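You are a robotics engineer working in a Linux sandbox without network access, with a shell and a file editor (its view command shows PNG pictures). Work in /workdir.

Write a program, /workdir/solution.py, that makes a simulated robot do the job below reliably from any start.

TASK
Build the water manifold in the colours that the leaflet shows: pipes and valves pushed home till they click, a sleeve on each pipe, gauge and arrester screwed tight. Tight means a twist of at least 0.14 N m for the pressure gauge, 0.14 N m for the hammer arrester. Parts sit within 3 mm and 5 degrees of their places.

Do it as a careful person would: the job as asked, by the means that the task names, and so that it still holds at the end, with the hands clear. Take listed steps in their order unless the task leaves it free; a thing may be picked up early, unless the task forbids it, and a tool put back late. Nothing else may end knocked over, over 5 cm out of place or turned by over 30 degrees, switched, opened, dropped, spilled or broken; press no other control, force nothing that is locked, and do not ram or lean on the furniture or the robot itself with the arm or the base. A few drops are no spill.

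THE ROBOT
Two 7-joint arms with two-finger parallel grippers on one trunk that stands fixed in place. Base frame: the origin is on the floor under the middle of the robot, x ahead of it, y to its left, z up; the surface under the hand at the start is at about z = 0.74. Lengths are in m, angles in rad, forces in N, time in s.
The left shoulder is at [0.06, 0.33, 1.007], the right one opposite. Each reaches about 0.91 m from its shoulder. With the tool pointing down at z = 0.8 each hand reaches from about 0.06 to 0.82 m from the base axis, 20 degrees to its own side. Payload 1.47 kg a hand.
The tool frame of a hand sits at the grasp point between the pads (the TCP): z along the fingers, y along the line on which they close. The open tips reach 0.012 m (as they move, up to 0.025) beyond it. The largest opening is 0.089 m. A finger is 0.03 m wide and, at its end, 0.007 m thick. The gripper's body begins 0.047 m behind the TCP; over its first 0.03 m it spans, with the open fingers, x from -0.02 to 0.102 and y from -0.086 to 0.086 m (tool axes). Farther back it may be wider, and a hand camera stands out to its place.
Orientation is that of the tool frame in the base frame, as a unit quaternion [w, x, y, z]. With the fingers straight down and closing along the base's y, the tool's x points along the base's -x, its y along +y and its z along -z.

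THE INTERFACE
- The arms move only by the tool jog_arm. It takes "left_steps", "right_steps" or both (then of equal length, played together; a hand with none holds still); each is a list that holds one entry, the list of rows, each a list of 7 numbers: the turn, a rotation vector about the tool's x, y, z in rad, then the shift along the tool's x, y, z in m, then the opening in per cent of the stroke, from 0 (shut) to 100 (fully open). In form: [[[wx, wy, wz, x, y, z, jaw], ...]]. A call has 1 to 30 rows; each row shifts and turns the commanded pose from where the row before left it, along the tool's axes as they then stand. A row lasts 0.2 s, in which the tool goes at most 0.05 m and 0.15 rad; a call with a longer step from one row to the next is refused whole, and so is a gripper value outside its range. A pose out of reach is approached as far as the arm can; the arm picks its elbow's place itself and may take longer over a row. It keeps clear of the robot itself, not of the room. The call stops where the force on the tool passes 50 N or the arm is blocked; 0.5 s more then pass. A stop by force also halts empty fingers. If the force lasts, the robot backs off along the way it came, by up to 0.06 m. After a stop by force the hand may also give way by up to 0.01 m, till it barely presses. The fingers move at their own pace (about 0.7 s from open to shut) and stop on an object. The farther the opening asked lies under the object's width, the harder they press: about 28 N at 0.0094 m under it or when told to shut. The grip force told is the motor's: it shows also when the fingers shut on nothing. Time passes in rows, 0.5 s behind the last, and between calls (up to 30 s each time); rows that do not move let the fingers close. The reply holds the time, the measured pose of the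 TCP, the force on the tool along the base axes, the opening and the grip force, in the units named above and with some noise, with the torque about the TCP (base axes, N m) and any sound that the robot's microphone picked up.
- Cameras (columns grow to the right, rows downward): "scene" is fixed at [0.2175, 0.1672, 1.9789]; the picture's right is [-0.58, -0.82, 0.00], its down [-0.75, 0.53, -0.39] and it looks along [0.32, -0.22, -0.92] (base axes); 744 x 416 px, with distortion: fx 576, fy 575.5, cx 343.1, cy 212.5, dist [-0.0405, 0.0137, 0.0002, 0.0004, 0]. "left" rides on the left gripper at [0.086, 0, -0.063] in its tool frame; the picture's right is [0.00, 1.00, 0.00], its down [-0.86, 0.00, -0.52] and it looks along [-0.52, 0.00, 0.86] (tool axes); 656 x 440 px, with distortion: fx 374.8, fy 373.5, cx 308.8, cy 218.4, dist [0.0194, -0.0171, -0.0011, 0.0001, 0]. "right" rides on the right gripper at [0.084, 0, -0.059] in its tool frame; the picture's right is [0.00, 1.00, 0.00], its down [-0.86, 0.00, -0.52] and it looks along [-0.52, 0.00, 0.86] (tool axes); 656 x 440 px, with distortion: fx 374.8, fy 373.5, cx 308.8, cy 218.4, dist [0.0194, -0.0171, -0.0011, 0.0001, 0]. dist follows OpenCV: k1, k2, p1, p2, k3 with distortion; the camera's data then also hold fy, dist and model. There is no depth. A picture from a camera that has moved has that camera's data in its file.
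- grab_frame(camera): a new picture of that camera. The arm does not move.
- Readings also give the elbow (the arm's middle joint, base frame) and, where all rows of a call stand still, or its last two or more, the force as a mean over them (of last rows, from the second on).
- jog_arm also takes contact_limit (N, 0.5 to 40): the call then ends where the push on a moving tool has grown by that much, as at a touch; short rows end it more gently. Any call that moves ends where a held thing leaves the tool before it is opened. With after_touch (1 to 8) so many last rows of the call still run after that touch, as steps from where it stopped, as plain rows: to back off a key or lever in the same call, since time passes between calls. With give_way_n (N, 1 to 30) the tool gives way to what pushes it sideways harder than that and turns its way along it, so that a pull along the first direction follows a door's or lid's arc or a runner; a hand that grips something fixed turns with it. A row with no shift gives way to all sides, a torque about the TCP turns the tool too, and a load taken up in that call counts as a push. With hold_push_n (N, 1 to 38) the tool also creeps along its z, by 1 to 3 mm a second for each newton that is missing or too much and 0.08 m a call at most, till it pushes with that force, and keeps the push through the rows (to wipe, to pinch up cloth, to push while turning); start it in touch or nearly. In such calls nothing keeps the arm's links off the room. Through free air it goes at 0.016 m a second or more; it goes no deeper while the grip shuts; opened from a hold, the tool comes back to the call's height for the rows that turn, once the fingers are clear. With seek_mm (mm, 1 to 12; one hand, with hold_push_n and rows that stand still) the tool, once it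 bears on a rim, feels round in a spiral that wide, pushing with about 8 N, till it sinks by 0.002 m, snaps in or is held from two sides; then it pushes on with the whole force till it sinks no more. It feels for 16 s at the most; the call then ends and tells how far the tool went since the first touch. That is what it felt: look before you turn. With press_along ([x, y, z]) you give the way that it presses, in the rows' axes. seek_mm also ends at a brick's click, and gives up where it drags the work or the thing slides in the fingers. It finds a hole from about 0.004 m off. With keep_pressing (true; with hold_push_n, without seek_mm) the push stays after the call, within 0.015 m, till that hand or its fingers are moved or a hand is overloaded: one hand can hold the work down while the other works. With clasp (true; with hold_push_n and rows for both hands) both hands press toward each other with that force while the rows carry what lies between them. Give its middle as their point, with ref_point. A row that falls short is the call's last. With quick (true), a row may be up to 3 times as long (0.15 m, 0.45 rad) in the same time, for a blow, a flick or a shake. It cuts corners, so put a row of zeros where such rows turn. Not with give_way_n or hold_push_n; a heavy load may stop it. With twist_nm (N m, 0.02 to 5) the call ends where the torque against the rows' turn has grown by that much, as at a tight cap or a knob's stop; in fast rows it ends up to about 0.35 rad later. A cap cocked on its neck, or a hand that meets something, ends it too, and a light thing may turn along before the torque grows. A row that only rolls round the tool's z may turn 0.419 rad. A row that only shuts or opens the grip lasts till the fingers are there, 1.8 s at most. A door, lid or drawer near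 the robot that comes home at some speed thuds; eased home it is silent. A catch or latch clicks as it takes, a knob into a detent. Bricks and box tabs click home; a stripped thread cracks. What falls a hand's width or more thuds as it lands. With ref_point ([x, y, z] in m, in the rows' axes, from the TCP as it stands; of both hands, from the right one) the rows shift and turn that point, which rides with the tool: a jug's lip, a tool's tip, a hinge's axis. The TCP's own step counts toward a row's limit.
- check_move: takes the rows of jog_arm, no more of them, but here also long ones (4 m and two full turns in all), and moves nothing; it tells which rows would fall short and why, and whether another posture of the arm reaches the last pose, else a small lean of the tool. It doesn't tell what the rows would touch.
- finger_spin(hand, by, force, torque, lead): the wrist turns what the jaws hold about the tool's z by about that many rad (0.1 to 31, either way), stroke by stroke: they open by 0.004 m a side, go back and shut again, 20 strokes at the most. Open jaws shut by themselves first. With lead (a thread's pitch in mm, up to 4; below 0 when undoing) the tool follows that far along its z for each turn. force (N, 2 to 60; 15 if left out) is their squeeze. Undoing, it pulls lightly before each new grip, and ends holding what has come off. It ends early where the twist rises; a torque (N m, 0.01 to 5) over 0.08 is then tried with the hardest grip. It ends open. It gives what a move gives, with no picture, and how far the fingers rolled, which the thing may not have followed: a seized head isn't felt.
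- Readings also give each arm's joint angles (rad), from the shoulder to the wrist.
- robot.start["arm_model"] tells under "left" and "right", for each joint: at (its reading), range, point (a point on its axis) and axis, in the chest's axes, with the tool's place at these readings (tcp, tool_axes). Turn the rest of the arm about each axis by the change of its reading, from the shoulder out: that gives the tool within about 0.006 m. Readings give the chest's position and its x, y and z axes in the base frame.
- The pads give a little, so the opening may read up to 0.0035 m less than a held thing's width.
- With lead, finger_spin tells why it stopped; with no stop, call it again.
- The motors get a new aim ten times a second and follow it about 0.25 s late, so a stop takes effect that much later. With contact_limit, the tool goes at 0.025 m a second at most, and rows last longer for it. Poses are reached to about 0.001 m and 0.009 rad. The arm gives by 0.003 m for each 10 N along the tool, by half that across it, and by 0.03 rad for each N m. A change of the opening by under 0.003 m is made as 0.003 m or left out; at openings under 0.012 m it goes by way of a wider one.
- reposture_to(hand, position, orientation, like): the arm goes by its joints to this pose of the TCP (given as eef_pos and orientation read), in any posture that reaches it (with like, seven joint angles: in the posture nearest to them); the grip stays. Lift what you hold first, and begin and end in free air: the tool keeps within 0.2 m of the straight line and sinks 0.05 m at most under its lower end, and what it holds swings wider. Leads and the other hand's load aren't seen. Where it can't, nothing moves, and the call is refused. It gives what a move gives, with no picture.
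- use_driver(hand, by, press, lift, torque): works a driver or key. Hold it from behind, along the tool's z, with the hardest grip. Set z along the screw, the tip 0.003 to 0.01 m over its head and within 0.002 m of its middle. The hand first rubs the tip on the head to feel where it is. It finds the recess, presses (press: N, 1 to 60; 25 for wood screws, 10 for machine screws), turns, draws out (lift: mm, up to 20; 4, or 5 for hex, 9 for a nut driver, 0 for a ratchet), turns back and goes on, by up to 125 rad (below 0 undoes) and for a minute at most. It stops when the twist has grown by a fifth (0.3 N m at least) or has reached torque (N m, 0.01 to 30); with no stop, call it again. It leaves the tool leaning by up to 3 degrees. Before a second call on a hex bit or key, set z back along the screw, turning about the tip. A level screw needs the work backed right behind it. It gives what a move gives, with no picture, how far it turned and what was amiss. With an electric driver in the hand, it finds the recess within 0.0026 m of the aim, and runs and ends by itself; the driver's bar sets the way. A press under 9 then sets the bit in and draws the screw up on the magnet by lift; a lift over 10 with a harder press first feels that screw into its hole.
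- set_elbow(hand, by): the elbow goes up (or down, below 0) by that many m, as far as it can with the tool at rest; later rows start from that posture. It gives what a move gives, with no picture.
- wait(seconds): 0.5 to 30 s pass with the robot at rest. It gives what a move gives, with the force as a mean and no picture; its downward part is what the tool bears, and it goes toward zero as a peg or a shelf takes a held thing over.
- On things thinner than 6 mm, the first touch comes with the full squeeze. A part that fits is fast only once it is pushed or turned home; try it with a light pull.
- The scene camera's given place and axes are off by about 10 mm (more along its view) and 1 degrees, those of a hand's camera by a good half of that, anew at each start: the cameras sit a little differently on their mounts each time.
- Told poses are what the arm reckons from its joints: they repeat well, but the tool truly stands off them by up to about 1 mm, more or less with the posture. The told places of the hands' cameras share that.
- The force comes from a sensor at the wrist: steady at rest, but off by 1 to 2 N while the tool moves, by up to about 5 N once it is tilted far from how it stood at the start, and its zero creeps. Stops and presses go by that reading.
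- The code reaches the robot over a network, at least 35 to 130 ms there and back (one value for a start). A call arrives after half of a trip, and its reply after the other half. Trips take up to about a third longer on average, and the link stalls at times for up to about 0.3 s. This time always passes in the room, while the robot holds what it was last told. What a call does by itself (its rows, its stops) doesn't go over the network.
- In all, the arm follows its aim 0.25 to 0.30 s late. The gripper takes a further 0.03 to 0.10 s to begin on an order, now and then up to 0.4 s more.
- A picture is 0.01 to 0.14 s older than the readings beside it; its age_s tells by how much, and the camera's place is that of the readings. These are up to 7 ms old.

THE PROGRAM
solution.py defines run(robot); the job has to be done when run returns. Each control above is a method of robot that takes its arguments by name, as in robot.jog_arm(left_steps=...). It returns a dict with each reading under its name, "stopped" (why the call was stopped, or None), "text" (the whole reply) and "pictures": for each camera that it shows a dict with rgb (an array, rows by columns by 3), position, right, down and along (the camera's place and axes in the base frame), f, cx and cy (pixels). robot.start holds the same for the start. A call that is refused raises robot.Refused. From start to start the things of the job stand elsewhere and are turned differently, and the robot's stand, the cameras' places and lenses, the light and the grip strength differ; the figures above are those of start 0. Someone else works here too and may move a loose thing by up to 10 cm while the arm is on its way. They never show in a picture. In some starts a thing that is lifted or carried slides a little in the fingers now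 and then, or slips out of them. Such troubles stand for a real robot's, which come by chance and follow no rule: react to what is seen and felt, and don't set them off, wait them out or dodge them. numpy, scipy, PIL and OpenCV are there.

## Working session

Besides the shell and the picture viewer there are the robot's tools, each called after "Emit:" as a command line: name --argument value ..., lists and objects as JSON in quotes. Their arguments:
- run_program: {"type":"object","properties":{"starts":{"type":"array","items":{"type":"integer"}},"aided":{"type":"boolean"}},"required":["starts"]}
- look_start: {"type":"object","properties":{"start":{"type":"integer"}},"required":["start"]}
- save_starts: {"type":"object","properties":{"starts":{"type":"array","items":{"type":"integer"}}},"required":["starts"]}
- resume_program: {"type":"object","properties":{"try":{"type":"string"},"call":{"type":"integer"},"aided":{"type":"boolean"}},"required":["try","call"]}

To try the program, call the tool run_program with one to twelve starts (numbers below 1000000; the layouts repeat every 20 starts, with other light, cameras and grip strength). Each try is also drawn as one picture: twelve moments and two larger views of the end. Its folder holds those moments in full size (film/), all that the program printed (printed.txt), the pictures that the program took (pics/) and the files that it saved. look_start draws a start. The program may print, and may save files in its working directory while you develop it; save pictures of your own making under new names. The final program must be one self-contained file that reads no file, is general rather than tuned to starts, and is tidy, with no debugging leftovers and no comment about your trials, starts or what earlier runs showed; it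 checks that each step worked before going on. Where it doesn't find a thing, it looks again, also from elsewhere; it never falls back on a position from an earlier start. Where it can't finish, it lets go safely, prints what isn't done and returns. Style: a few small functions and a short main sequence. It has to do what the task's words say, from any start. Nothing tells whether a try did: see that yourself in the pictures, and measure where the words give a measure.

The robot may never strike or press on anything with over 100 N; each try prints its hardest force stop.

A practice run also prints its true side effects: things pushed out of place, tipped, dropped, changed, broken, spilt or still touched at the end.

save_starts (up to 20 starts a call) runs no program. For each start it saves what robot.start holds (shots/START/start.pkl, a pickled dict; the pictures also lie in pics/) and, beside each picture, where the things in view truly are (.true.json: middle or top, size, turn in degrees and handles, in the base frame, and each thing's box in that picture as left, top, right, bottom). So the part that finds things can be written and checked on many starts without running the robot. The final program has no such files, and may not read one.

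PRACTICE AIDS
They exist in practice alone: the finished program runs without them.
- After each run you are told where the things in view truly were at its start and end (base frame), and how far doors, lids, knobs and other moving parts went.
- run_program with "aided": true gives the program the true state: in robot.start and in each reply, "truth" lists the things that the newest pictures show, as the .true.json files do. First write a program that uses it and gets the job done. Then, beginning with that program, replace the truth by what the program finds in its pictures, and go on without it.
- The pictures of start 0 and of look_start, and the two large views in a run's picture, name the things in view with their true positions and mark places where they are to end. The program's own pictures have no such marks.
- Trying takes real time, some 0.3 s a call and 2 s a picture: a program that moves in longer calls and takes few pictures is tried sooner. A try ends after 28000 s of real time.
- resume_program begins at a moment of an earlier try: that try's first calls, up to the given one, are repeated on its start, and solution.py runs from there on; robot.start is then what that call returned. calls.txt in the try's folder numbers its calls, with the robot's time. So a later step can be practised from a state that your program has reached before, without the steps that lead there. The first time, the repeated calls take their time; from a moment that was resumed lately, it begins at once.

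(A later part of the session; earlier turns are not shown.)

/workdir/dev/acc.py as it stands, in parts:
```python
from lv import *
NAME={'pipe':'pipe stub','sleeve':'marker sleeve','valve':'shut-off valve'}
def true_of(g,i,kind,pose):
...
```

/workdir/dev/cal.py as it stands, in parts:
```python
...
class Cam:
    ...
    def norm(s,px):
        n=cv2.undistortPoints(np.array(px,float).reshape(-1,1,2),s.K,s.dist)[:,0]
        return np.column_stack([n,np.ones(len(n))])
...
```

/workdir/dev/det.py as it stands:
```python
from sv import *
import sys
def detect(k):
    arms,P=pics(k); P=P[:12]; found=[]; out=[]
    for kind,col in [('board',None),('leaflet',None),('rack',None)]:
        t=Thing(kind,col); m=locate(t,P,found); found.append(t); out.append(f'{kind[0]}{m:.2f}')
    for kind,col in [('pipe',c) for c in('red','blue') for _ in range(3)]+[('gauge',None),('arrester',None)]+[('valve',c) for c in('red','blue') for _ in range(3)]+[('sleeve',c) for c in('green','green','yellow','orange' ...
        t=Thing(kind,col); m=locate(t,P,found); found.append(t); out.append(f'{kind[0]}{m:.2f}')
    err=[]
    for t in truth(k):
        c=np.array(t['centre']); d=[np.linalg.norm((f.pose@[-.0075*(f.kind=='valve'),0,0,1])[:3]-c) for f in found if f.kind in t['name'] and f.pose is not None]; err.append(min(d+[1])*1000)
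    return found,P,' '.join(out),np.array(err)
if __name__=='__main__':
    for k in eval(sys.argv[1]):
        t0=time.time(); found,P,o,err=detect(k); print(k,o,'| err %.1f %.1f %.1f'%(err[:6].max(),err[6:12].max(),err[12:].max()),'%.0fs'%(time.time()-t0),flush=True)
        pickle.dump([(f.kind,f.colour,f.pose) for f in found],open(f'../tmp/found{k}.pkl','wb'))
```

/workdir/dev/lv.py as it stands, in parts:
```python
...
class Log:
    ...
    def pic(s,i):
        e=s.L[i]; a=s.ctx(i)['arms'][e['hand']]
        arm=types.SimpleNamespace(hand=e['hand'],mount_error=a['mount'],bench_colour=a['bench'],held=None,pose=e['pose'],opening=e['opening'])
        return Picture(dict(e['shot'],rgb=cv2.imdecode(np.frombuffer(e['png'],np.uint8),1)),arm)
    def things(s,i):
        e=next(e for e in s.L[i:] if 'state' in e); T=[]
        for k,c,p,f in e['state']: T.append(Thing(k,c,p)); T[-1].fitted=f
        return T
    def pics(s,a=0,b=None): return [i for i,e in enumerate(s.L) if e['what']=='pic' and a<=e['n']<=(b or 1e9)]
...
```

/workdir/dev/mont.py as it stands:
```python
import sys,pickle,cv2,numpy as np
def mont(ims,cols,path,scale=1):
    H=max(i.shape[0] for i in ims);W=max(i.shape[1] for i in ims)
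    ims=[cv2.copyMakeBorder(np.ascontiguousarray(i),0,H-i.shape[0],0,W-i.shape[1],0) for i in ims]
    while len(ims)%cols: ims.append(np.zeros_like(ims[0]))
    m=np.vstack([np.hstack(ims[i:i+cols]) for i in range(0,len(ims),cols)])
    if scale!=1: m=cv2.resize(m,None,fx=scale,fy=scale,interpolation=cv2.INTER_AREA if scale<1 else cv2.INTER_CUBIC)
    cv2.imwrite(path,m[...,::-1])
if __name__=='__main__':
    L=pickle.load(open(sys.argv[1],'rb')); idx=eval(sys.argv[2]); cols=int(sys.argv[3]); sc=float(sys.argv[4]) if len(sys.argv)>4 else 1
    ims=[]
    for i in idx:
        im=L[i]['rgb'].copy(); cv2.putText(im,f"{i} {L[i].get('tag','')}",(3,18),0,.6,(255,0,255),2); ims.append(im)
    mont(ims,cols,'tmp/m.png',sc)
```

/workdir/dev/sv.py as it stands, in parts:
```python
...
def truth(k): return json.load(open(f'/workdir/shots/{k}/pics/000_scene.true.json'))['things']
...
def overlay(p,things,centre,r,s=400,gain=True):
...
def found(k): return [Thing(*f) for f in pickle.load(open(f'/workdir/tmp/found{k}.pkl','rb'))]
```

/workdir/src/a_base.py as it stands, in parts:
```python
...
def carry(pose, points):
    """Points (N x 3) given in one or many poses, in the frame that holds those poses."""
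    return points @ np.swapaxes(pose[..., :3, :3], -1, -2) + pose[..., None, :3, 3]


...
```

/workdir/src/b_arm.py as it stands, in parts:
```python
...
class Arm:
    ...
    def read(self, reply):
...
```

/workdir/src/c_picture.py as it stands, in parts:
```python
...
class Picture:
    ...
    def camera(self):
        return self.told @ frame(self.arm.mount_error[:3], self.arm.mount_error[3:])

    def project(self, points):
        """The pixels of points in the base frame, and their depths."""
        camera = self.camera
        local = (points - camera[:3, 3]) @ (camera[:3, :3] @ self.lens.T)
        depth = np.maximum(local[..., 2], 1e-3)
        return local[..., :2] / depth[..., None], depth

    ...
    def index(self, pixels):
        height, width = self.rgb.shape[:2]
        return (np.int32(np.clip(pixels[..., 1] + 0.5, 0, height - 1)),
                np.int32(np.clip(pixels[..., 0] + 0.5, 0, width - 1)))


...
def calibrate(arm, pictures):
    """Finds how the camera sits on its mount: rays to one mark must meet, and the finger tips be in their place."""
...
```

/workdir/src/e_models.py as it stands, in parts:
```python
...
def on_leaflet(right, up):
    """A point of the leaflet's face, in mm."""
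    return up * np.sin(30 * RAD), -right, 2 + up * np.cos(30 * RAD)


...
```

View /workdir/tmp/m.png

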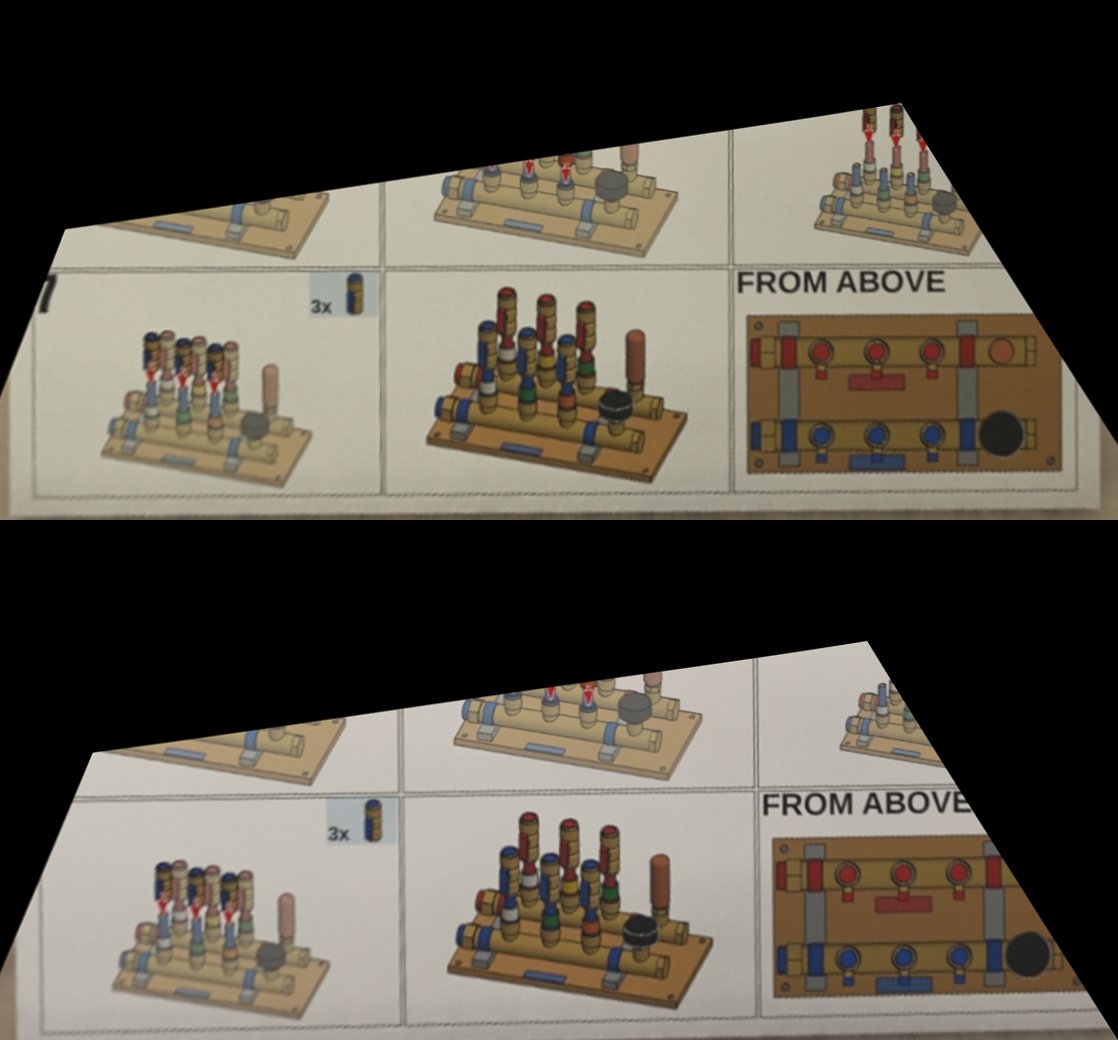

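```bash
cd /workdir/dev; cat > x.py <<'EOF'
from lv import *
def sheet_of(picture, pose):
    right, up = np.meshgrid(np.arange(-80, 80, 0.5), np.arange(-5, 110, 0.5))
    face = np.dstack(np.broadcast_arrays(*on_leaflet(right, up))) / 1000
    sheet = cv2.remap(np.float32(picture.rgb), np.float32(picture.project(carry(pose, face))[0]), None, cv2.INTER_LINEAR)
    hsv = cv2.cvtColor(np.float32(sheet / (1+np.percentile(sheet, 75, axis=(0, 1)))), cv2.COLOR_RGB2HSV)
    ink = cv2.morphologyEx(np.uint8((hsv[..., 1] > 0.25) | (hsv[..., 2] < 0.55)), cv2.MORPH_OPEN, np.ones((3, 3)))
    labels = cv2.connectedComponents(ink)[1]
    points = np.argwhere(labels == labels[76, 160])[:, ::-1]
    tips = np.array([points[np.argsort(points @ way)[-6:]].mean(0) for way in ((-1, -.5), (1, 0.3), (0.3, -1), (0, 1))])
    return sheet,hsv,tips
V=[]
for k in (0,1,9):
    g=Log(12,k); a=next(i for i,e in enumerate(g.L) if e['what']=='in' and e['name']=='read_leaflet'); b=next(i for i,e in enumerate(g.L) if e['what']=='out' and e['name']=='read_leaflet')
    V+=[(k,g.pic(i),g.things(a)[1].pose) for i in range(a,b) if g.L[i]['what']=='pic']
for k in range(20):
    a,P=pics(k); V+=[(k,p,found(k)[1].pose) for p in P[12:]]
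print(len(V)); ims=[]
for k,p,pose in V:
    s,hsv,tips=sheet_of(p,pose); print(k,np.round(tips).astype(int).tolist(),np.round(np.linalg.norm(p.camera[:3,3]-pose[:3,3]),2))
    s=np.uint8(s.clip(0,255))
    for t in tips: cv2.circle(s,tuple(np.int32(t).tolist()),2,(255,0,255),-1)
    ims.append(s[::-1])
mont(ims[:30],5,'../tmp/m.png')
EOF
OMP_NUM_THREADS=1 python3 x.py
```

```text
28
0 [[60, 70], [257, 90], [229, 40], [121, 188]] 0.26
1 [[75, 64], [277, 86], [249, 35], [138, 185]] 0.25
1 [[75, 67], [272, 90], [245, 40], [136, 188]] 0.25
1 [[74, 64], [276, 86], [248, 35], [137, 185]] 0.25
1 [[78, 63], [278, 85], [250, 35], [140, 184]] 0.25
1 [[75, 68], [274, 90], [245, 40], [136, 188]] 0.25
1 [[76, 64], [278, 86], [250, 36], [140, 185]] 0.25
9 [[63, 68], [261, 84], [232, 34], [126, 185]] 0.23
0 [[63, 66], [261, 84], [233, 35], [124, 184]] 0.38
1 [[79, 67], [278, 87], [250, 38], [140, 186]] 0.35
2 [[62, 64], [261, 82], [233, 32], [124, 182]] 0.35
3 [[62, 67], [261, 85], [234, 37], [122, 185]] 0.36
4 [[62, 70], [262, 89], [234, 38], [124, 189]] 0.35
5 [[61, 68], [260, 86], [233, 37], [124, 187]] 0.38
6 [[62, 67], [260, 85], [232, 35], [124, 184]] 0.34
7 [[60, 69], [260, 89], [233, 39], [122, 188]] 0.4
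8 [[61, 66], [259, 83], [231, 34], [120, 183]] 0.36
9 [[60, 71], [258, 86], [230, 36], [122, 187]] 0.36
10 [[61, 67], [263, 86], [234, 35], [124, 186]] 0.33
11 [[70, 73], [268, 90], [240, 41], [132, 191]] 0.35
12 [[62, 64], [261, 82], [233, 33], [122, 182]] 0.37
13 [[53, 70], [252, 88], [223, 38], [114, 188]] 0.37
14 [[63, 70], [260, 87], [233, 40], [124, 187]] 0.37
15 [[63, 71], [261, 87], [233, 39], [124, 187]] 0.36
16 [[62, 68], [262, 87], [234, 38], [126, 186]] 0.33
17 [[54, 68], [252, 87], [225, 38], [114, 185]] 0.37
18 [[63, 68], [262, 86], [233, 36], [126, 186]] 0.34
19 [[66, 68], [262, 87], [234, 38], [124, 186]] 0.36
```

View /workdir/tmp/m.png

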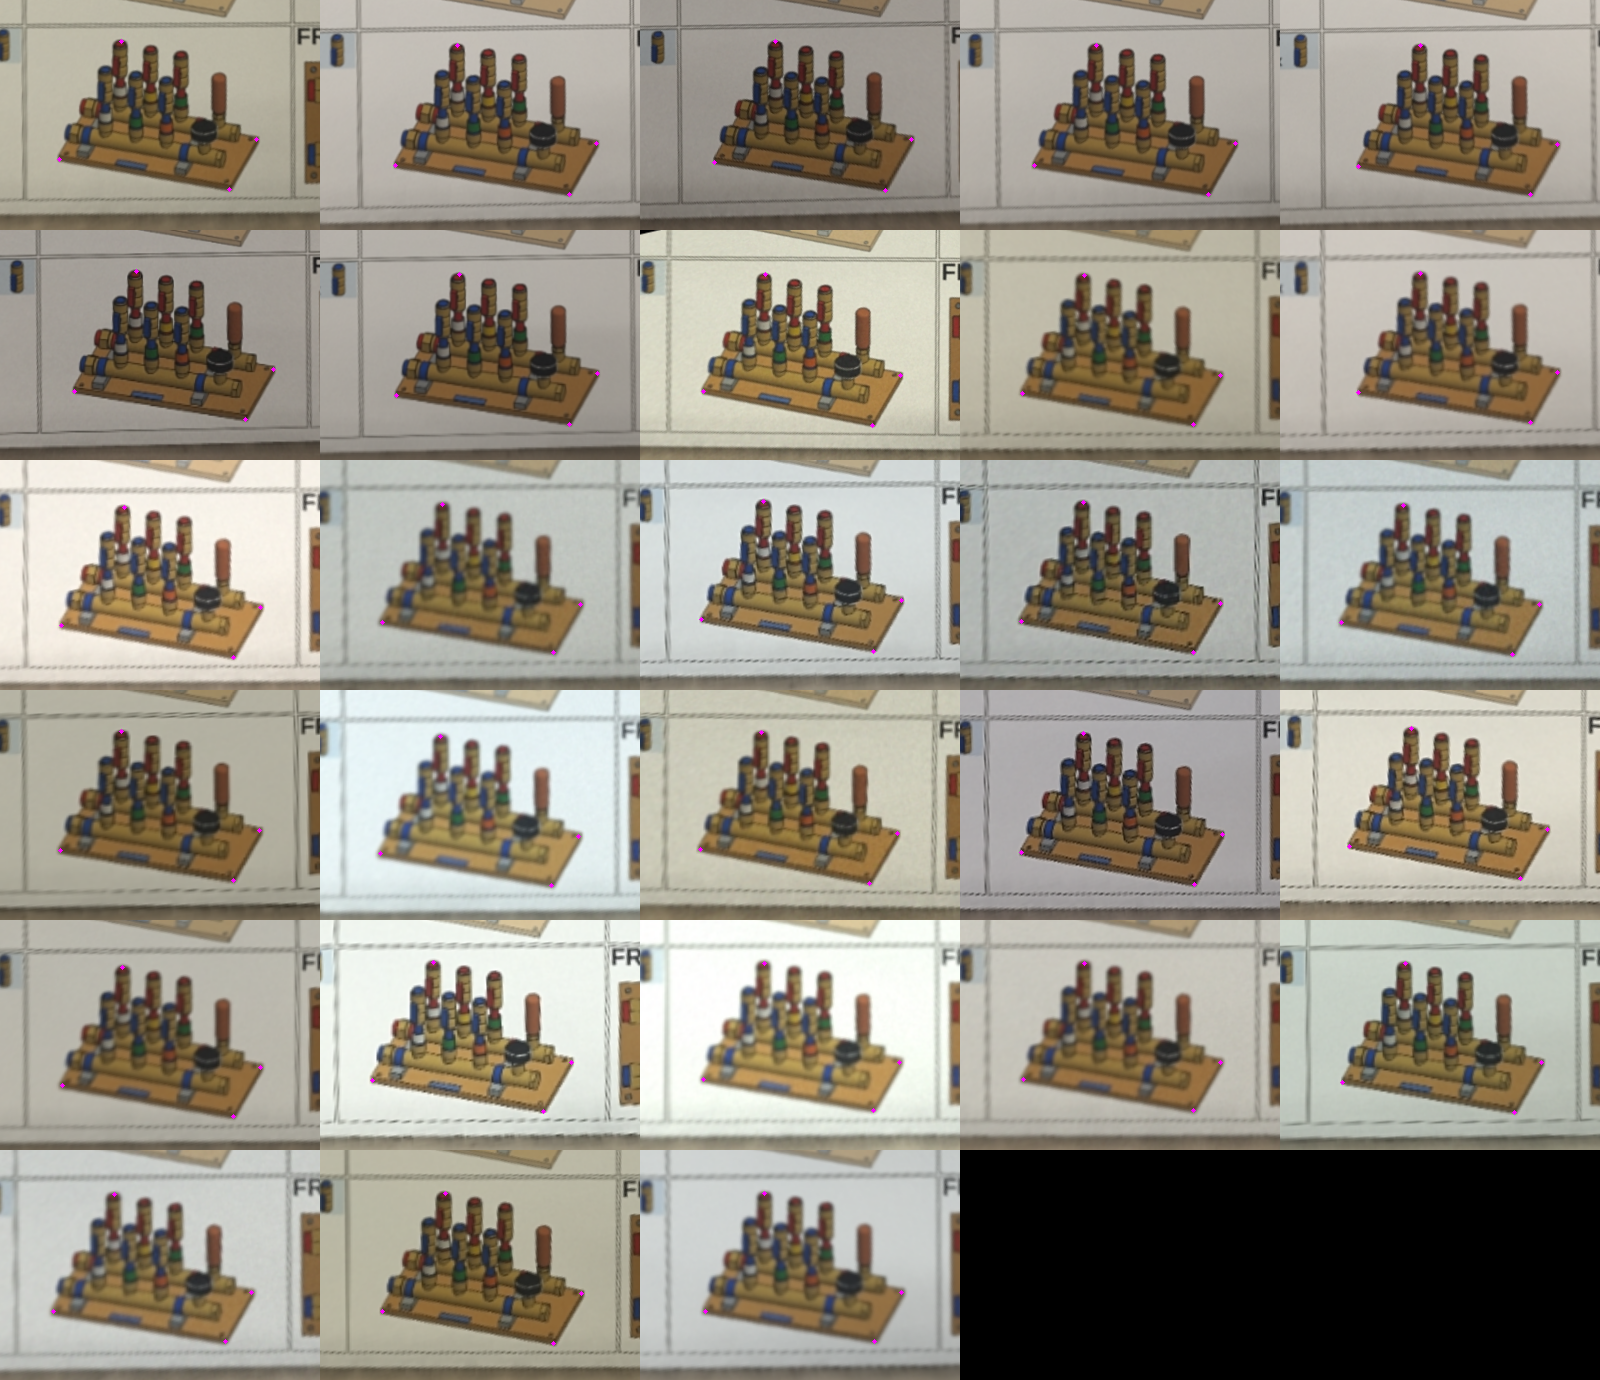

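```bash
cd /workdir/dev; python3 - <<'EOF'
s=open('x.py').read()
s=s[:s.index('print(len(V))')]+'''
TIPS=np.array([(62,68),(261,86),(233,36),(124,186)],float)
acc=[];H=[]
SP=np.array([(122,134),(152.5,128),(183,122),(106.5,108),(137.5,102.5),(168.5,96.5)])
for k,p,pose in V:
    s,hsv,tips=sheet_of(p,pose)
    A=np.linalg.lstsq(np.c_[TIPS,np.ones(4)],tips,rcond=None)
    s=s/np.percentile(s,75,axis=(0,1))
    w=cv2.warpAffine(np.float32(s),A[0].T,s.shape[1::-1],flags=cv2.WARP_INVERSE_MAP|1); acc.append(w)
    c=np.array([[cv2.getRectSubPix(w,(4,3),tuple(q)).mean((0,1)) for q in SP]],np.float32)
    H.append(cv2.cvtColor(c,cv2.COLOR_RGB2HSV)[0]); print(np.round(A[1].sum(),1),end=' ')
H=np.array(H); print(); print(H.min(0).T); print(H.max(0).T)
m=np.uint8(np.clip(np.mean(acc,0)*255,0,255)); m=cv2.resize(m,None,fx=5,fy=5,interpolation=2)
for q in SP: cv2.circle(m,tuple(np.int32((q+.5)*5).tolist()),3,(255,0,255),-1)
mont([m[::-1][150:900,300:1200]],1,'../tmp/m.png')
'''
open('x.py','w').write(s)
EOF
OMP_NUM_THREADS=1 python3 x.py
```

```text
0.0 0.1 0.3 0.1 0.9 0.4 0.1 0.3 0.4 0.3 0.2 1.9 0.1 0.8 0.2 0.7 0.2 0.2 0.1 0.4 0.5 0.3 1.3 0.7 0.8 0.7 0.0 0.7 
[[ 22.867  43.244 117.031  18.875 131.94   15.547]
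 [  0.032   0.563   0.284   0.013   0.38    0.56 ]
 [  0.621   0.592   0.336   0.609   0.345   0.552]]
[[ 56.287  45.685 134.465  75.826 138.256  17.692]
 [  0.055   0.677   0.445   0.045   0.464   0.666]
 [  0.718   0.682   0.405   0.699   0.41    0.67 ]]
```

View /workdir/tmp/m.png

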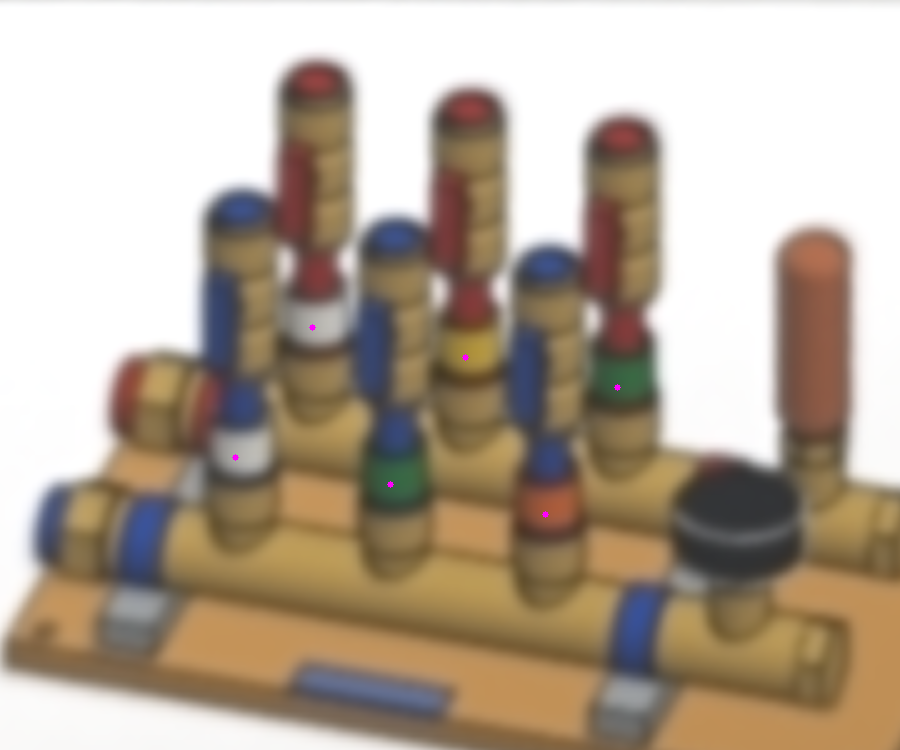

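```bash
cd /workdir; grep -rhi "short" runs/00[2-8]*/printed.txt | cut -c1-260 | head -5; cd dev; python3 lv.py 12 0 505 575 | cut -c1-200; cat > x.py <<'EOF'
from lv import *
g=Log(12,0)
print([e['rep']['text'] for e in g.L if e['what']=='call' and 'since the first' in e['rep']['text']][0])
print([list(e['rep']) for e in g.L if e['what']=='call' and 'rolled' in e['rep']['text']][0])
EOF
python3 x.py
```

```text
right hand would fall short: row 1, 2 (row 1: joint 1, 7 at its end (1 is at the shoulder); short by 0.191 m and 0.0 rad; no clear posture reaches the last pose from here)
35.7 right go [ 0.419  -0.3295  0.7953] err [   0.6 -114.3    0.5] [ 0.06  0.05 81.67] F [ 0.6 -0.4  0.1] [0.02 0.07 0.04] o 0.089 0.0 [-0.35  0.76  0.07  2.97 -0.41 -1.56 -0.31] None ["right hand out of reach, approached as far as the arm can: row 8 (row 8: t
505 846s l rep   [ 512.9  389.2 1040.6] y120 l6 F [-0. -0. -0.] o89.0 
506 848s l rep   [615.  183.2 879.9] y59 l10 F [-0. -0.  0.] o89.0 
508   PIC 782
508    confirm 0.001590479144529533
509 852s l jog 4r [-1.4  0.7 -0.2]  [614.1 183.9 878.8] y59 l10 F [ 0. -0.  0.] o32.0 
510 855s l jog 11r [-8.7 -0.  49.2] {'contact_limit': 4} [614.6 183.9 828.7] y59 l10 F [ 0. -0.  0.] o31.7 
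511 856s l jog 1r [0. 0. 0.]  [614.7 183.9 828.6] y59 l10 F [ 1. -0.  0.] o15.7 
512 857s l jog 2r [  6.9  -0.1 -39. ]  [614.1 183.9 868.3] y59 l10 F [-0. -0. -0.] o15.7 
513 858s l rep   [614.4 184.  928.5] y59 l10 F [0. 0. 0.] o15.7 
514 860s l rep   [653.5  74.8 938.5] y102 l6 F [0. 0. 0.] o15.7 
515 862s l rep   [657.  -53.7 949.2] y144 l10 F [-0. -0.  0.] o15.7 
516 863s l rep   [657.3 -53.7 918.9] y144 l10 F [ 0. -0. -1.] o15.7 
518   PIC 799
519 866s l rep   [680.9 -70.5 925.8] y144 l10 F [0. 0. 0.] o15.7 
520 867s l jog 3r [-2.3 -0.1 13.8]  [680.8 -70.3 912.5] y144 l10 F [ 0. -0. -0.] o15.7 
521 869s l jog 11r [-5.2 -0.1 31.1] {'contact_limit': 4} [680.5 -70.2 905.7] y144 l10 F [-0.  0.  0.] o15.7 stopped in row 5 (left hand): the force on the tool changed by as much as was asked; the com
522 876s l jog 3r [0. 0. 0.] {'hold_push_n': 8, 'seek_mm': 3} [682.  -65.7 882.8] y145 l9 F [ 0. -0.  1.] o15.7 the left tool went since the first touch: [0.0011, 0.0046, -0.0228] | stopped in row 3 (
523 877s l jog 1r [-0.4 -0.1  2.4] {'contact_limit': 4} [682.1 -65.8 882.7] y145 l9 F [-1.  0.  4.] o15.7 
524 880s l jog 10r [0. 0. 0.] {'hold_push_n': 30} [682.4 -67.4 881.9] y145 l11 F [-15.   8.  30.] o15.7 
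525 882s l jog 1r [0. 0. 0.]  [682.4 -67.3 882.2] y145 l11 F [-0. -0.  0.] o25.6 
526 883s l jog 5r [ 10.7   1.2 -58.2]  [683.1 -66.1 914.2] y145 l10 F [-0. -0.  0.] o25.6 
527 884s l jog 1r [0. 0. 0.]  [683.4 -66.  917. ] y144 l10 F [-0.  0.  4.] o0.0 
528 886s l jog 1r [14.5  3.5  2.5]  [692.2 -72.6 918.9] y145 l10 F [-0.  0.  1.] o0.0 stopped in row 1 (left hand): the held thing left the tool; the commanded pose is now the measured one
529 888s l jog 7r [-1.1  3.  27. ] {'contact_limit': 6} [692.6 -72.7 919. ] y145 l10 F [-0.  0.  1.] o0.0 stopped in row 3 (left hand): the force on the tool changed by as much as was asked; the comma
530 891s l jog 15r [0. 0. 0.] {'hold_push_n': 38} [692.8 -72.4 918.3] y145 l11 F [-9.  6. 38.] o0.0 
531 892s l jog 1r [ 1.4  0.2 -7.1]  [692.6 -72.  917.5] y145 l11 F [-8.  6. 31.] o0.0 heard: snap
532 894s l jog 1r [0. 0. 0.]  [692.6 -71.8 917.5] y145 l11 F [-0.  0.  0.] o88.3 
534   PIC 824
534    confirm 0.0035785097418704337
534 ===== ['red pipe']
535 898s l jog 1r [ 0.2 -0.3 -3.4]  [692.2 -72.8 892.6] y145 l9 F [0. 0. 0.] o88.3 
536 898s r jog 1r [ 0.3  0.2 -0.5]  [ 330.3 -480.2 1100. ] y-180 l17 F [ 1. -0. -0.] o88.3 
536 -- red pipe right final cost 0.5 w 16.0 op 32.0 grip [-1. -2. 36.] [ 0.09  0.15 -0.98]
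537 900s l rep   [691.  -71.2 922. ] y145 l10 F [0. 0. 0.] o88.3 
538 903s l rep   [ 634.4  296.5 1132.2] y160 l11 F [-0. -0.  0.] o88.3 
539 905s l rep   [ 329.8  479.6 1099.1] y-180 l17 F [ 0. -0.  0.] o88.3 
540 906s r jog 1r [0. 0. 0.]  [ 330.3 -480.2 1100.7] y-180 l17 F [ 1. -0. -0.] o88.3 
541 908s r rep   [ 603.5 -278.5 1092.3] y-130 l10 F [ 1. -1. -0.] o88.3 
542 910s r rep   [613.2 128.4 880.1] y-80 l10 F [ 0. -0. -0.] o88.3 
544   PIC 845
544    confirm 0.0022148877909621417
545 914s r jog 4r [-2.  -1.2 -0.4]  [611.6 126.4 879.1] y-80 l10 F [ 0.  0. -0.] o32.3 
546 916s r jog 10r [-8.7 -0.  49.2] {'contact_limit': 4} [612.2 126.3 829.5] y-80 l10 F [ 0. -0. -0.] o32.3 
547 917s r jog 1r [0. 0. 0.]  [612.1 126.2 829.5] y-80 l10 F [ 1. -0. -0.] o15.7 
548 919s r jog 3r [  6.6   0.4 -40. ]  [612.4 126.3 869.9] y-80 l10 F [ 0.  0. -0.] o15.7 
549 920s r rep   [612.7 126.4 928.9] y-80 l10 F [ 0. -0. -0.] o15.7 
550 921s r rep   [ 666.4 -161.7 1020.7] y-120 l10 F [1. 0. 0.] o15.7 
551 922s r rep   [ 666.9 -160.6  920.8] y-120 l10 F [ 1. -0. -0.] o15.7 
553   PIC 861
554 925s r rep   [ 686.6 -124.5  970.1] y-120 l7 F [ 1.  0. -1.] o15.7 
555 926s r rep   [ 686.2 -124.3  939.9] y-120 l7 F [ 0. -0. -1.] o15.7 
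556 928s r jog 3r [-1.6 -0.1 13.9]  [ 686.5 -124.4  925.6] y-120 l7 F [ 0. -0. -0.] o15.7 
557 930s r jog 11r [-3.6 -0.1 31.3] {'contact_limit': 4} [ 686.4 -124.5  907.4] y-120 l7 F [1. 0. 0.] o15.7 stopped in row 9 (right hand): the force on the tool changed by as much as was asked; the co
558 933s r jog 10r [0. 0. 0.] {'hold_push_n': 30} [ 690.3 -118.9  905.5] y-120 l8 F [-4.  2. 29.] o15.7 
559 934s r jog 1r [0. 0. 0.]  [ 690.3 -118.9  905.4] y-120 l8 F [ 0. -0. -0.] o25.6 
560 936s r jog 5r [  8.4   0.3 -58. ]  [ 687.2 -122.5  937.9] y-120 l7 F [ 1.  0. -0.] o25.6 
561 937s r jog 1r [0. 0. 0.]  [ 687.2 -122.7  937.9] y-120 l7 F [1. 0. 0.] o0.0 
562 938s r jog 1r [3.3 0.9 0.4]  [ 689.7 -121.   937.9] y-120 l7 F [ 0. -0. -0.] o0.0 
563 941s r jog 12r [-5.3 -0.1 46. ] {'contact_limit': 6} [ 690.5 -120.7  891.4] y-120 l7 F [ 1. -0. -0.] o0.0 
564 945s r jog 15r [0. 0. 0.] {'hold_push_n': 38} [ 690.7 -120.4  848.6] y-120 l7 F [-22.  -8.  39.] o0.0 
565 946s r jog 5r [  11.6    0.8 -100.2]  [ 691.4 -121.1  921.8] y-120 l7 F [ 0.  0. -1.] o0.0 
566 947s r jog 1r [0. 0. 0.]  [ 691.5 -121.1  921.7] y-120 l7 F [ 0. -0. -0.] o0.0 
567 948s r jog 1r [-0.1 -2.  -0. ]  [ 689.6 -120.   921.9] y-120 l7 F [ 0. -0. -0.] o0.0 
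568 950s r jog 8r [-3.5 -0.  29.9] {'contact_limit': 6} [ 689.5 -119.9  891.5] y-120 l7 F [ 1.  0. -0.] o0.0 
569 954s r jog 15r [0. 0. 0.] {'hold_push_n': 38} [ 689.6 -119.6  848.9] y-120 l7 F [-22.  -8.  39.] o0.0 
570 956s r jog 4r [ 10.    0.5 -83.9]  [ 689.5 -120.   905.2] y-120 l7 F [ 0.  0. -0.] o0.0 
571 957s r jog 1r [0. 0. 0.]  [ 689.5 -120.   905.2] y-120 l7 F [ 0. -0. -0.] o89.0 
573   PIC 892
573   EXC confirm Setback('it is not where it was')
574 960s l jog 1r [-0.5  0.4  0.8]  [ 330.   479.5 1099.9] y-180 l17 F [-0.  0.  0.] o88.3 
575 961s r jog 1r [0. 0. 0.]  [ 689.5 -120.   905.2] y-120 l7 F [ 0. -0. -0.] o89.0 
time: 266.5
left_eef_pos: [0.3297, 0.4805, 1.1011]
left_orientation: [0.0, 0.989, 0.002, 0.15]
left_wrist_force: [0.1, 0.0, -0.2]
left_mean force: [0.01, 0.23, -0.21]
left_torque: [0.0, 0.0, 0.0]
left_opening: 0.089
left_finger_force: 0.0
left_joint angles: [-0.473, -0.796, -0.103, 2.389, 0.084, 1.288, -0.564]
left_elbow: [-0.096, 0.2559, 1.249]
right_eef_pos: [0.5935, -0.2621, 0.8555]
right_orientation: [-0.004, 0.842, -0.539, -0.003]
right_wrist_force: [0.7, -0.2, 0.9]
right_mean force: [-0.13, -0.24, 6.69]
right_torque: [0.0, 0.08, 0.01]
right_opening: 0.0496
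right_finger_force: 27.1
right_joint angles: [0.199, 0.353, -0.084, 1.922, 0.052, 0.869, 1.225]
right_elbow: [0.208, -0.3049, 1.2639]
right joints allow a turn about the tool's z of: [1.92, -4.887]
the right tool went since the first touch: [0.0006, 0.0044, -0.0052]
chest position: [0.0, 0.0002, 1.007]
chest axes: [[1.0, 0.0, 0.0], [0.0, 1.0, 0.0], [0.0, 0.0, 1.0]]
stops so far: 2, the hardest at 77 N
stopped in row 3 (right hand): it sank and bears again, or is held from two sides; the commanded pose is now the measured one
['stopped', 'text', 'time', 'left_eef_pos', 'left_orientation', 'left_wrist_force', 'left_mean force', 'left_torque', 'left_opening', 'left_finger_force', 'left_joint angles', 'left_elbow', 'right_eef_pos', 'right_orientation', 'right_wrist_force', 'right_mean force', 'right_torque', 'right_opening', 'right_finger_force', 'right_joint angles', 'right_elbow', 'chest position', 'chest axes', 'stops so far', 'fingers rolled', 'strokes', 'truth']
```

```bash
cd /workdir; grep -rh "out of reach" runs/00[2-8]*/printed.txt | cut -c150-700 | head -3; cd dev; (OMP_NUM_THREADS=1 timeout 550 python3 det.py "range(0,10)" > ../tmp/d0.txt &  OMP_NUM_THREADS=1 timeout 550 python3 det.py "range(10,20)" > ../tmp/d1.txt; wait); cat ../tmp/d0.txt ../tmp/d1.txt; cat cal.py | head -20; cat slog.py
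```

```text
0.07  2.97 -0.41 -1.56 -0.31] None ["right hand out of reach, approached as far as the arm can: row 8 (row 8: the arm would meet the robot's body; short by 0.005 m and 0.07 rad)", "right joints allow a turn about the tool's z of: [1.396, 0.0]"]
0 b0.51 l0.89 r0.51 p0.47 p0.42 p0.27 p0.60 p0.47 p0.43 g0.81 a0.84 v0.49 v0.56 v0.60 v0.63 v0.67 v0.73 s0.76 s0.66 s0.77 s0.90 s0.80 s0.78 | err 2.5 1.5 1.9 37s
1 b0.50 l0.85 r0.51 p0.50 p0.43 p0.46 p0.53 p0.42 p0.40 g0.76 a0.80 v0.67 v0.54 v0.59 v0.56 v0.64 v0.60 s0.93 s0.91 s0.60 s0.67 s0.78 s0.77 | err 2.8 2.5 0.9 25s
2 b0.51 l0.92 r0.62 p0.33 p0.36 p0.38 p0.33 p0.40 p0.35 g0.69 a0.79 v0.42 v0.53 v0.65 v0.55 v0.63 v0.72 s0.75 s0.55 s0.71 s0.77 s0.72 s0.61 | err 1.6 0.7 1.7 30s
3 b0.50 l0.90 r0.58 p0.52 p0.53 p0.43 p0.47 p0.44 p0.45 g0.81 a0.80 v0.60 v0.58 v0.54 v0.61 v0.61 v0.50 s0.65 s0.70 s0.75 s0.77 s0.65 s0.65 | err 2.2 1.9 2.0 32s
4 b0.50 l0.88 r0.58 p0.55 p0.45 p0.40 p0.54 p0.47 p0.46 g0.76 a0.83 v0.58 v0.69 v0.52 v0.65 v0.72 v0.65 s0.92 s0.81 s0.74 s0.65 s0.71 s0.75 | err 1.5 1.2 2.0 32s
5 b0.59 l0.91 r0.50 p0.45 p0.39 p0.45 p0.47 p0.38 p0.35 g0.79 a0.84 v0.68 v0.50 v0.50 v0.71 v0.66 v0.77 s0.74 s0.59 s0.82 s0.45 s0.77 s0.71 | err 2.3 2.4 1.8 33s
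6 b0.51 l0.86 r0.57 p0.49 p0.39 p0.48 p0.47 p0.41 p0.43 g0.76 a0.74 v0.66 v0.55 v0.67 v0.66 v0.69 v0.62 s0.70 s0.68 s0.55 s0.78 s0.75 s0.59 | err 2.3 2.1 1.8 31s
7 b0.52 l0.86 r0.53 p0.46 p0.50 p0.45 p0.35 p0.37 p0.42 g0.77 a0.86 v0.58 v0.59 v0.70 v0.61 v0.73 v0.62 s0.77 s0.69 s0.79 s0.75 s0.75 s0.76 | err 1.7 1.5 1.3 29s
8 b0.55 l0.90 r0.58 p0.37 p0.38 p0.44 p0.46 p0.44 p0.33 g0.71 a0.77 v0.51 v0.69 v0.42 v0.58 v0.63 v0.40 s0.87 s0.76 s0.80 s0.65 s0.65 s0.54 | err 2.3 1.8 3.4 28s
9 b0.52 l0.90 r0.56 p0.45 p0.53 p0.53 p0.43 p0.42 p0.50 g0.68 a0.70 v0.52 v0.62 v0.47 v0.54 v0.61 v0.63 s0.65 s0.71 s0.52 s0.69 s0.69 s0.60 | err 2.3 1.8 0.7 25s
10 b0.52 l0.92 r0.57 p0.55 p0.39 p0.41 p0.47 p0.38 p0.45 g0.80 a0.85 v0.56 v0.60 v0.66 v0.52 v0.76 v0.71 s0.78 s0.77 s0.46 s0.70 s0.76 s0.78 | err 1.8 1.5 1.8 37s
11 b0.49 l0.87 r0.57 p0.45 p0.41 p0.46 p0.48 p0.38 p0.45 g0.78 a0.77 v0.54 v0.59 v0.52 v0.63 v0.72 v0.55 s0.74 s0.78 s0.52 s0.56 s0.72 s0.69 | err 2.1 1.9 1.3 23s
12 b0.56 l0.87 r0.51 p0.35 p0.45 p0.44 p0.38 p0.37 p0.25 g0.31 a0.76 v0.68 v0.51 v0.66 v0.65 v0.58 v0.64 s0.79 s0.70 s0.57 s0.78 s0.72 s0.71 | err 1.3 1.0 0.6 28s
13 b0.52 l0.83 r0.51 p0.44 p0.34 p0.37 p0.48 p0.33 p0.30 g0.78 a0.75 v0.49 v0.66 v0.61 v0.50 v0.58 v0.55 s0.80 s0.72 s0.72 s0.64 s0.63 s0.78 | err 2.5 2.4 2.9 33s
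14 b0.57 l0.89 r0.49 p0.39 p0.38 p0.38 p0.39 p0.43 p0.33 g0.72 a0.83 v0.50 v0.59 v0.44 v0.55 v0.52 v0.65 s0.81 s0.86 s0.78 s0.75 s0.69 s0.73 | err 2.4 1.7 1.0 33s
15 b0.58 l0.91 r0.45 p0.48 p0.40 p0.43 p0.44 p0.44 p0.49 g0.77 a0.87 v0.61 v0.67 v0.49 v0.67 v0.57 v0.54 s0.68 s0.82 s0.79 s0.72 s0.70 s0.70 | err 3.0 2.2 3.3 32s
16 b0.53 l0.91 r0.55 p0.48 p0.36 p0.46 p0.47 p0.37 p0.37 g0.78 a0.84 v0.64 v0.57 v0.61 v0.59 v0.52 v0.56 s0.68 s0.87 s0.52 s0.70 s0.73 s0.57 | err 2.7 2.5 1.8 31s
17 b0.57 l0.92 r0.56 p0.44 p0.46 p0.41 p0.45 p0.43 p0.32 g0.79 a0.86 v0.59 v0.52 v0.50 v0.68 v0.65 v0.62 s0.77 s0.68 s0.69 s0.61 s0.70 s0.69 | err 2.1 2.1 1.5 28s
18 b0.54 l0.90 r0.56 p0.40 p0.35 p0.33 p0.43 p0.34 p0.29 g0.72 a0.89 v0.52 v0.50 v0.56 v0.73 v0.75 v0.63 s0.73 s0.79 s0.91 s0.83 s0.75 s0.78 | err 2.4 2.6 1.4 29s
19 b0.54 l0.89 r0.58 p0.51 p0.50 p0.34 p0.51 p0.45 p0.41 g0.82 a0.83 v0.49 v0.60 v0.62 v0.48 v0.61 v0.63 s0.92 s0.65 s0.72 s0.84 s0.78 s0.53 | err 2.2 2.1 2.1 27s
from kin import *
from scipy.optimize import least_squares
import itertools
class Cam:
    def __init__(s,pic,fix=np.zeros(6)):
        s.pic=pic; s.rgb=pic['rgb']
        s.K=np.array([[pic['f'],0,pic['cx']],[0,pic['fy'],pic['cy']],[0,0,1]]); s.dist=np.array(pic['dist'],float)
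        s.R0=Rot.from_matrix(np.column_stack([pic['right'],pic['down'],pic['along']])).as_matrix(); s.o0=np.array(pic['position'])
        s.set(fix)
    def set(s,fix):
        s.R=s.R0@turn(fix[3:6]); s.o=s.o0+s.R0@fix[:3]; return s
    def norm(s,px):
        n=cv2.undistortPoints(np.array(px,float).reshape(-1,1,2),s.K,s.dist)[:,0]
        return np.column_stack([n,np.ones(len(n))])
    def rays(s,px): return s.norm(px)@s.R.T
    def plane(s,px,z):
        d=s.rays(px); return s.o+d*((z-s.o[2])/d[:,2])[:,None]
    def px(s,P):
        c=(np.asarray(P,float)-s.o)@s.R; n=c[...,:2]/c[...,2:]
        x,y=n[...,0],n[...,1]; r2=x*x+y*y; k=s.dist; g=1+k[0]*r2+k[1]*r2*r2
import pickle,cv2,numpy as np,glob
def load(path):
    L=pickle.load(open(path,'rb'))
    for e in L:
        if e.get('png') is not None: e['rgb']=cv2.imdecode(np.frombuffer(e['png'],np.uint8),1)
    return L
def survey(k):
    return load(sorted(glob.glob(f'/workdir/runs/0[01][09]_start{k}/log.pkl'))[-1])
```

```bash
cd /workdir/dev; cat > recal.py <<'EOF'
from sv import *
import sys
C={}
for k in eval(sys.argv[1]):
    arms,P=pics(k,cal=False)
    for h in arms: calibrate(arms[h],[p for p in P[:12] if p.arm.hand==h]); C[k,h]=arms[h].mount_error
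pickle.dump(C,open(sys.argv[2],'wb'))
EOF
(OMP_NUM_THREADS=1 python3 recal.py "range(20)" ../tmp/calnew.pkl > ../tmp/recal.txt 2>&1 &)
cat > x.py <<'EOF'
from acc import *
ims=[]
for k in (0,9):
    g=Log(12,k)
    for i,e in enumerate(g.L):
        if e['what']=='in' and e['name']=='confirm' and 'pipe' in e['args'][1]:
            j=next(j for j in range(i,len(g.L)) if g.L[j]['what']=='pic')
            T=[t for t in g.truth(j) if t['name']=='pipe stub' and t['tilt']>30]
            p=g.pic(j)
            for t in T:
                (u,),(d,)=p.project(np.array([t['centre']]))
                if d<.22 and 100<u[0]<550 and 80<u[1]<380:
                    im=overlay(p,[],t['centre'],.055,300); cv2.putText(im,f"{k} {j} t{t['tilt']:.0f}",(3,18),0,.6,(255,0,255),2); ims.append(im); print(k,j,t)
mont(ims[:15],5,'../tmp/m.png')
EOF
OMP_NUM_THREADS=1 python3 x.py | cut -c1-250 | head -5
```

```text
0 1427 {'name': 'pipe stub', 'centre': [0.745, -0.259, 0.752], 'size': [0.016, 0.016, 0.09], 'yaw': 15.0, 'tilt': 96, 'foot_top_z': [0.737, 0.767]}
0 1455 {'name': 'pipe stub', 'centre': [0.422, 0.24, 0.748], 'size': [0.016, 0.016, 0.09], 'yaw': -45.0, 'tilt': 90, 'foot_top_z': [0.737, 0.759]}
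0 1472 {'name': 'pipe stub', 'centre': [0.422, 0.24, 0.748], 'size': [0.016, 0.016, 0.09], 'yaw': -45.0, 'tilt': 90, 'foot_top_z': [0.737, 0.759]}
9 674 {'name': 'pipe stub', 'centre': [0.839, 0.155, 0.748], 'size': [0.016, 0.016, 0.09], 'yaw': 20.0, 'tilt': 90, 'foot_top_z': [0.738, 0.758]}
9 720 {'name': 'pipe stub', 'centre': [0.685, 0.13, 0.846], 'size': [0.016, 0.016, 0.09], 'yaw': -46.0, 'tilt': 180, 'foot_top_z': [0.801, 0.891]}
```

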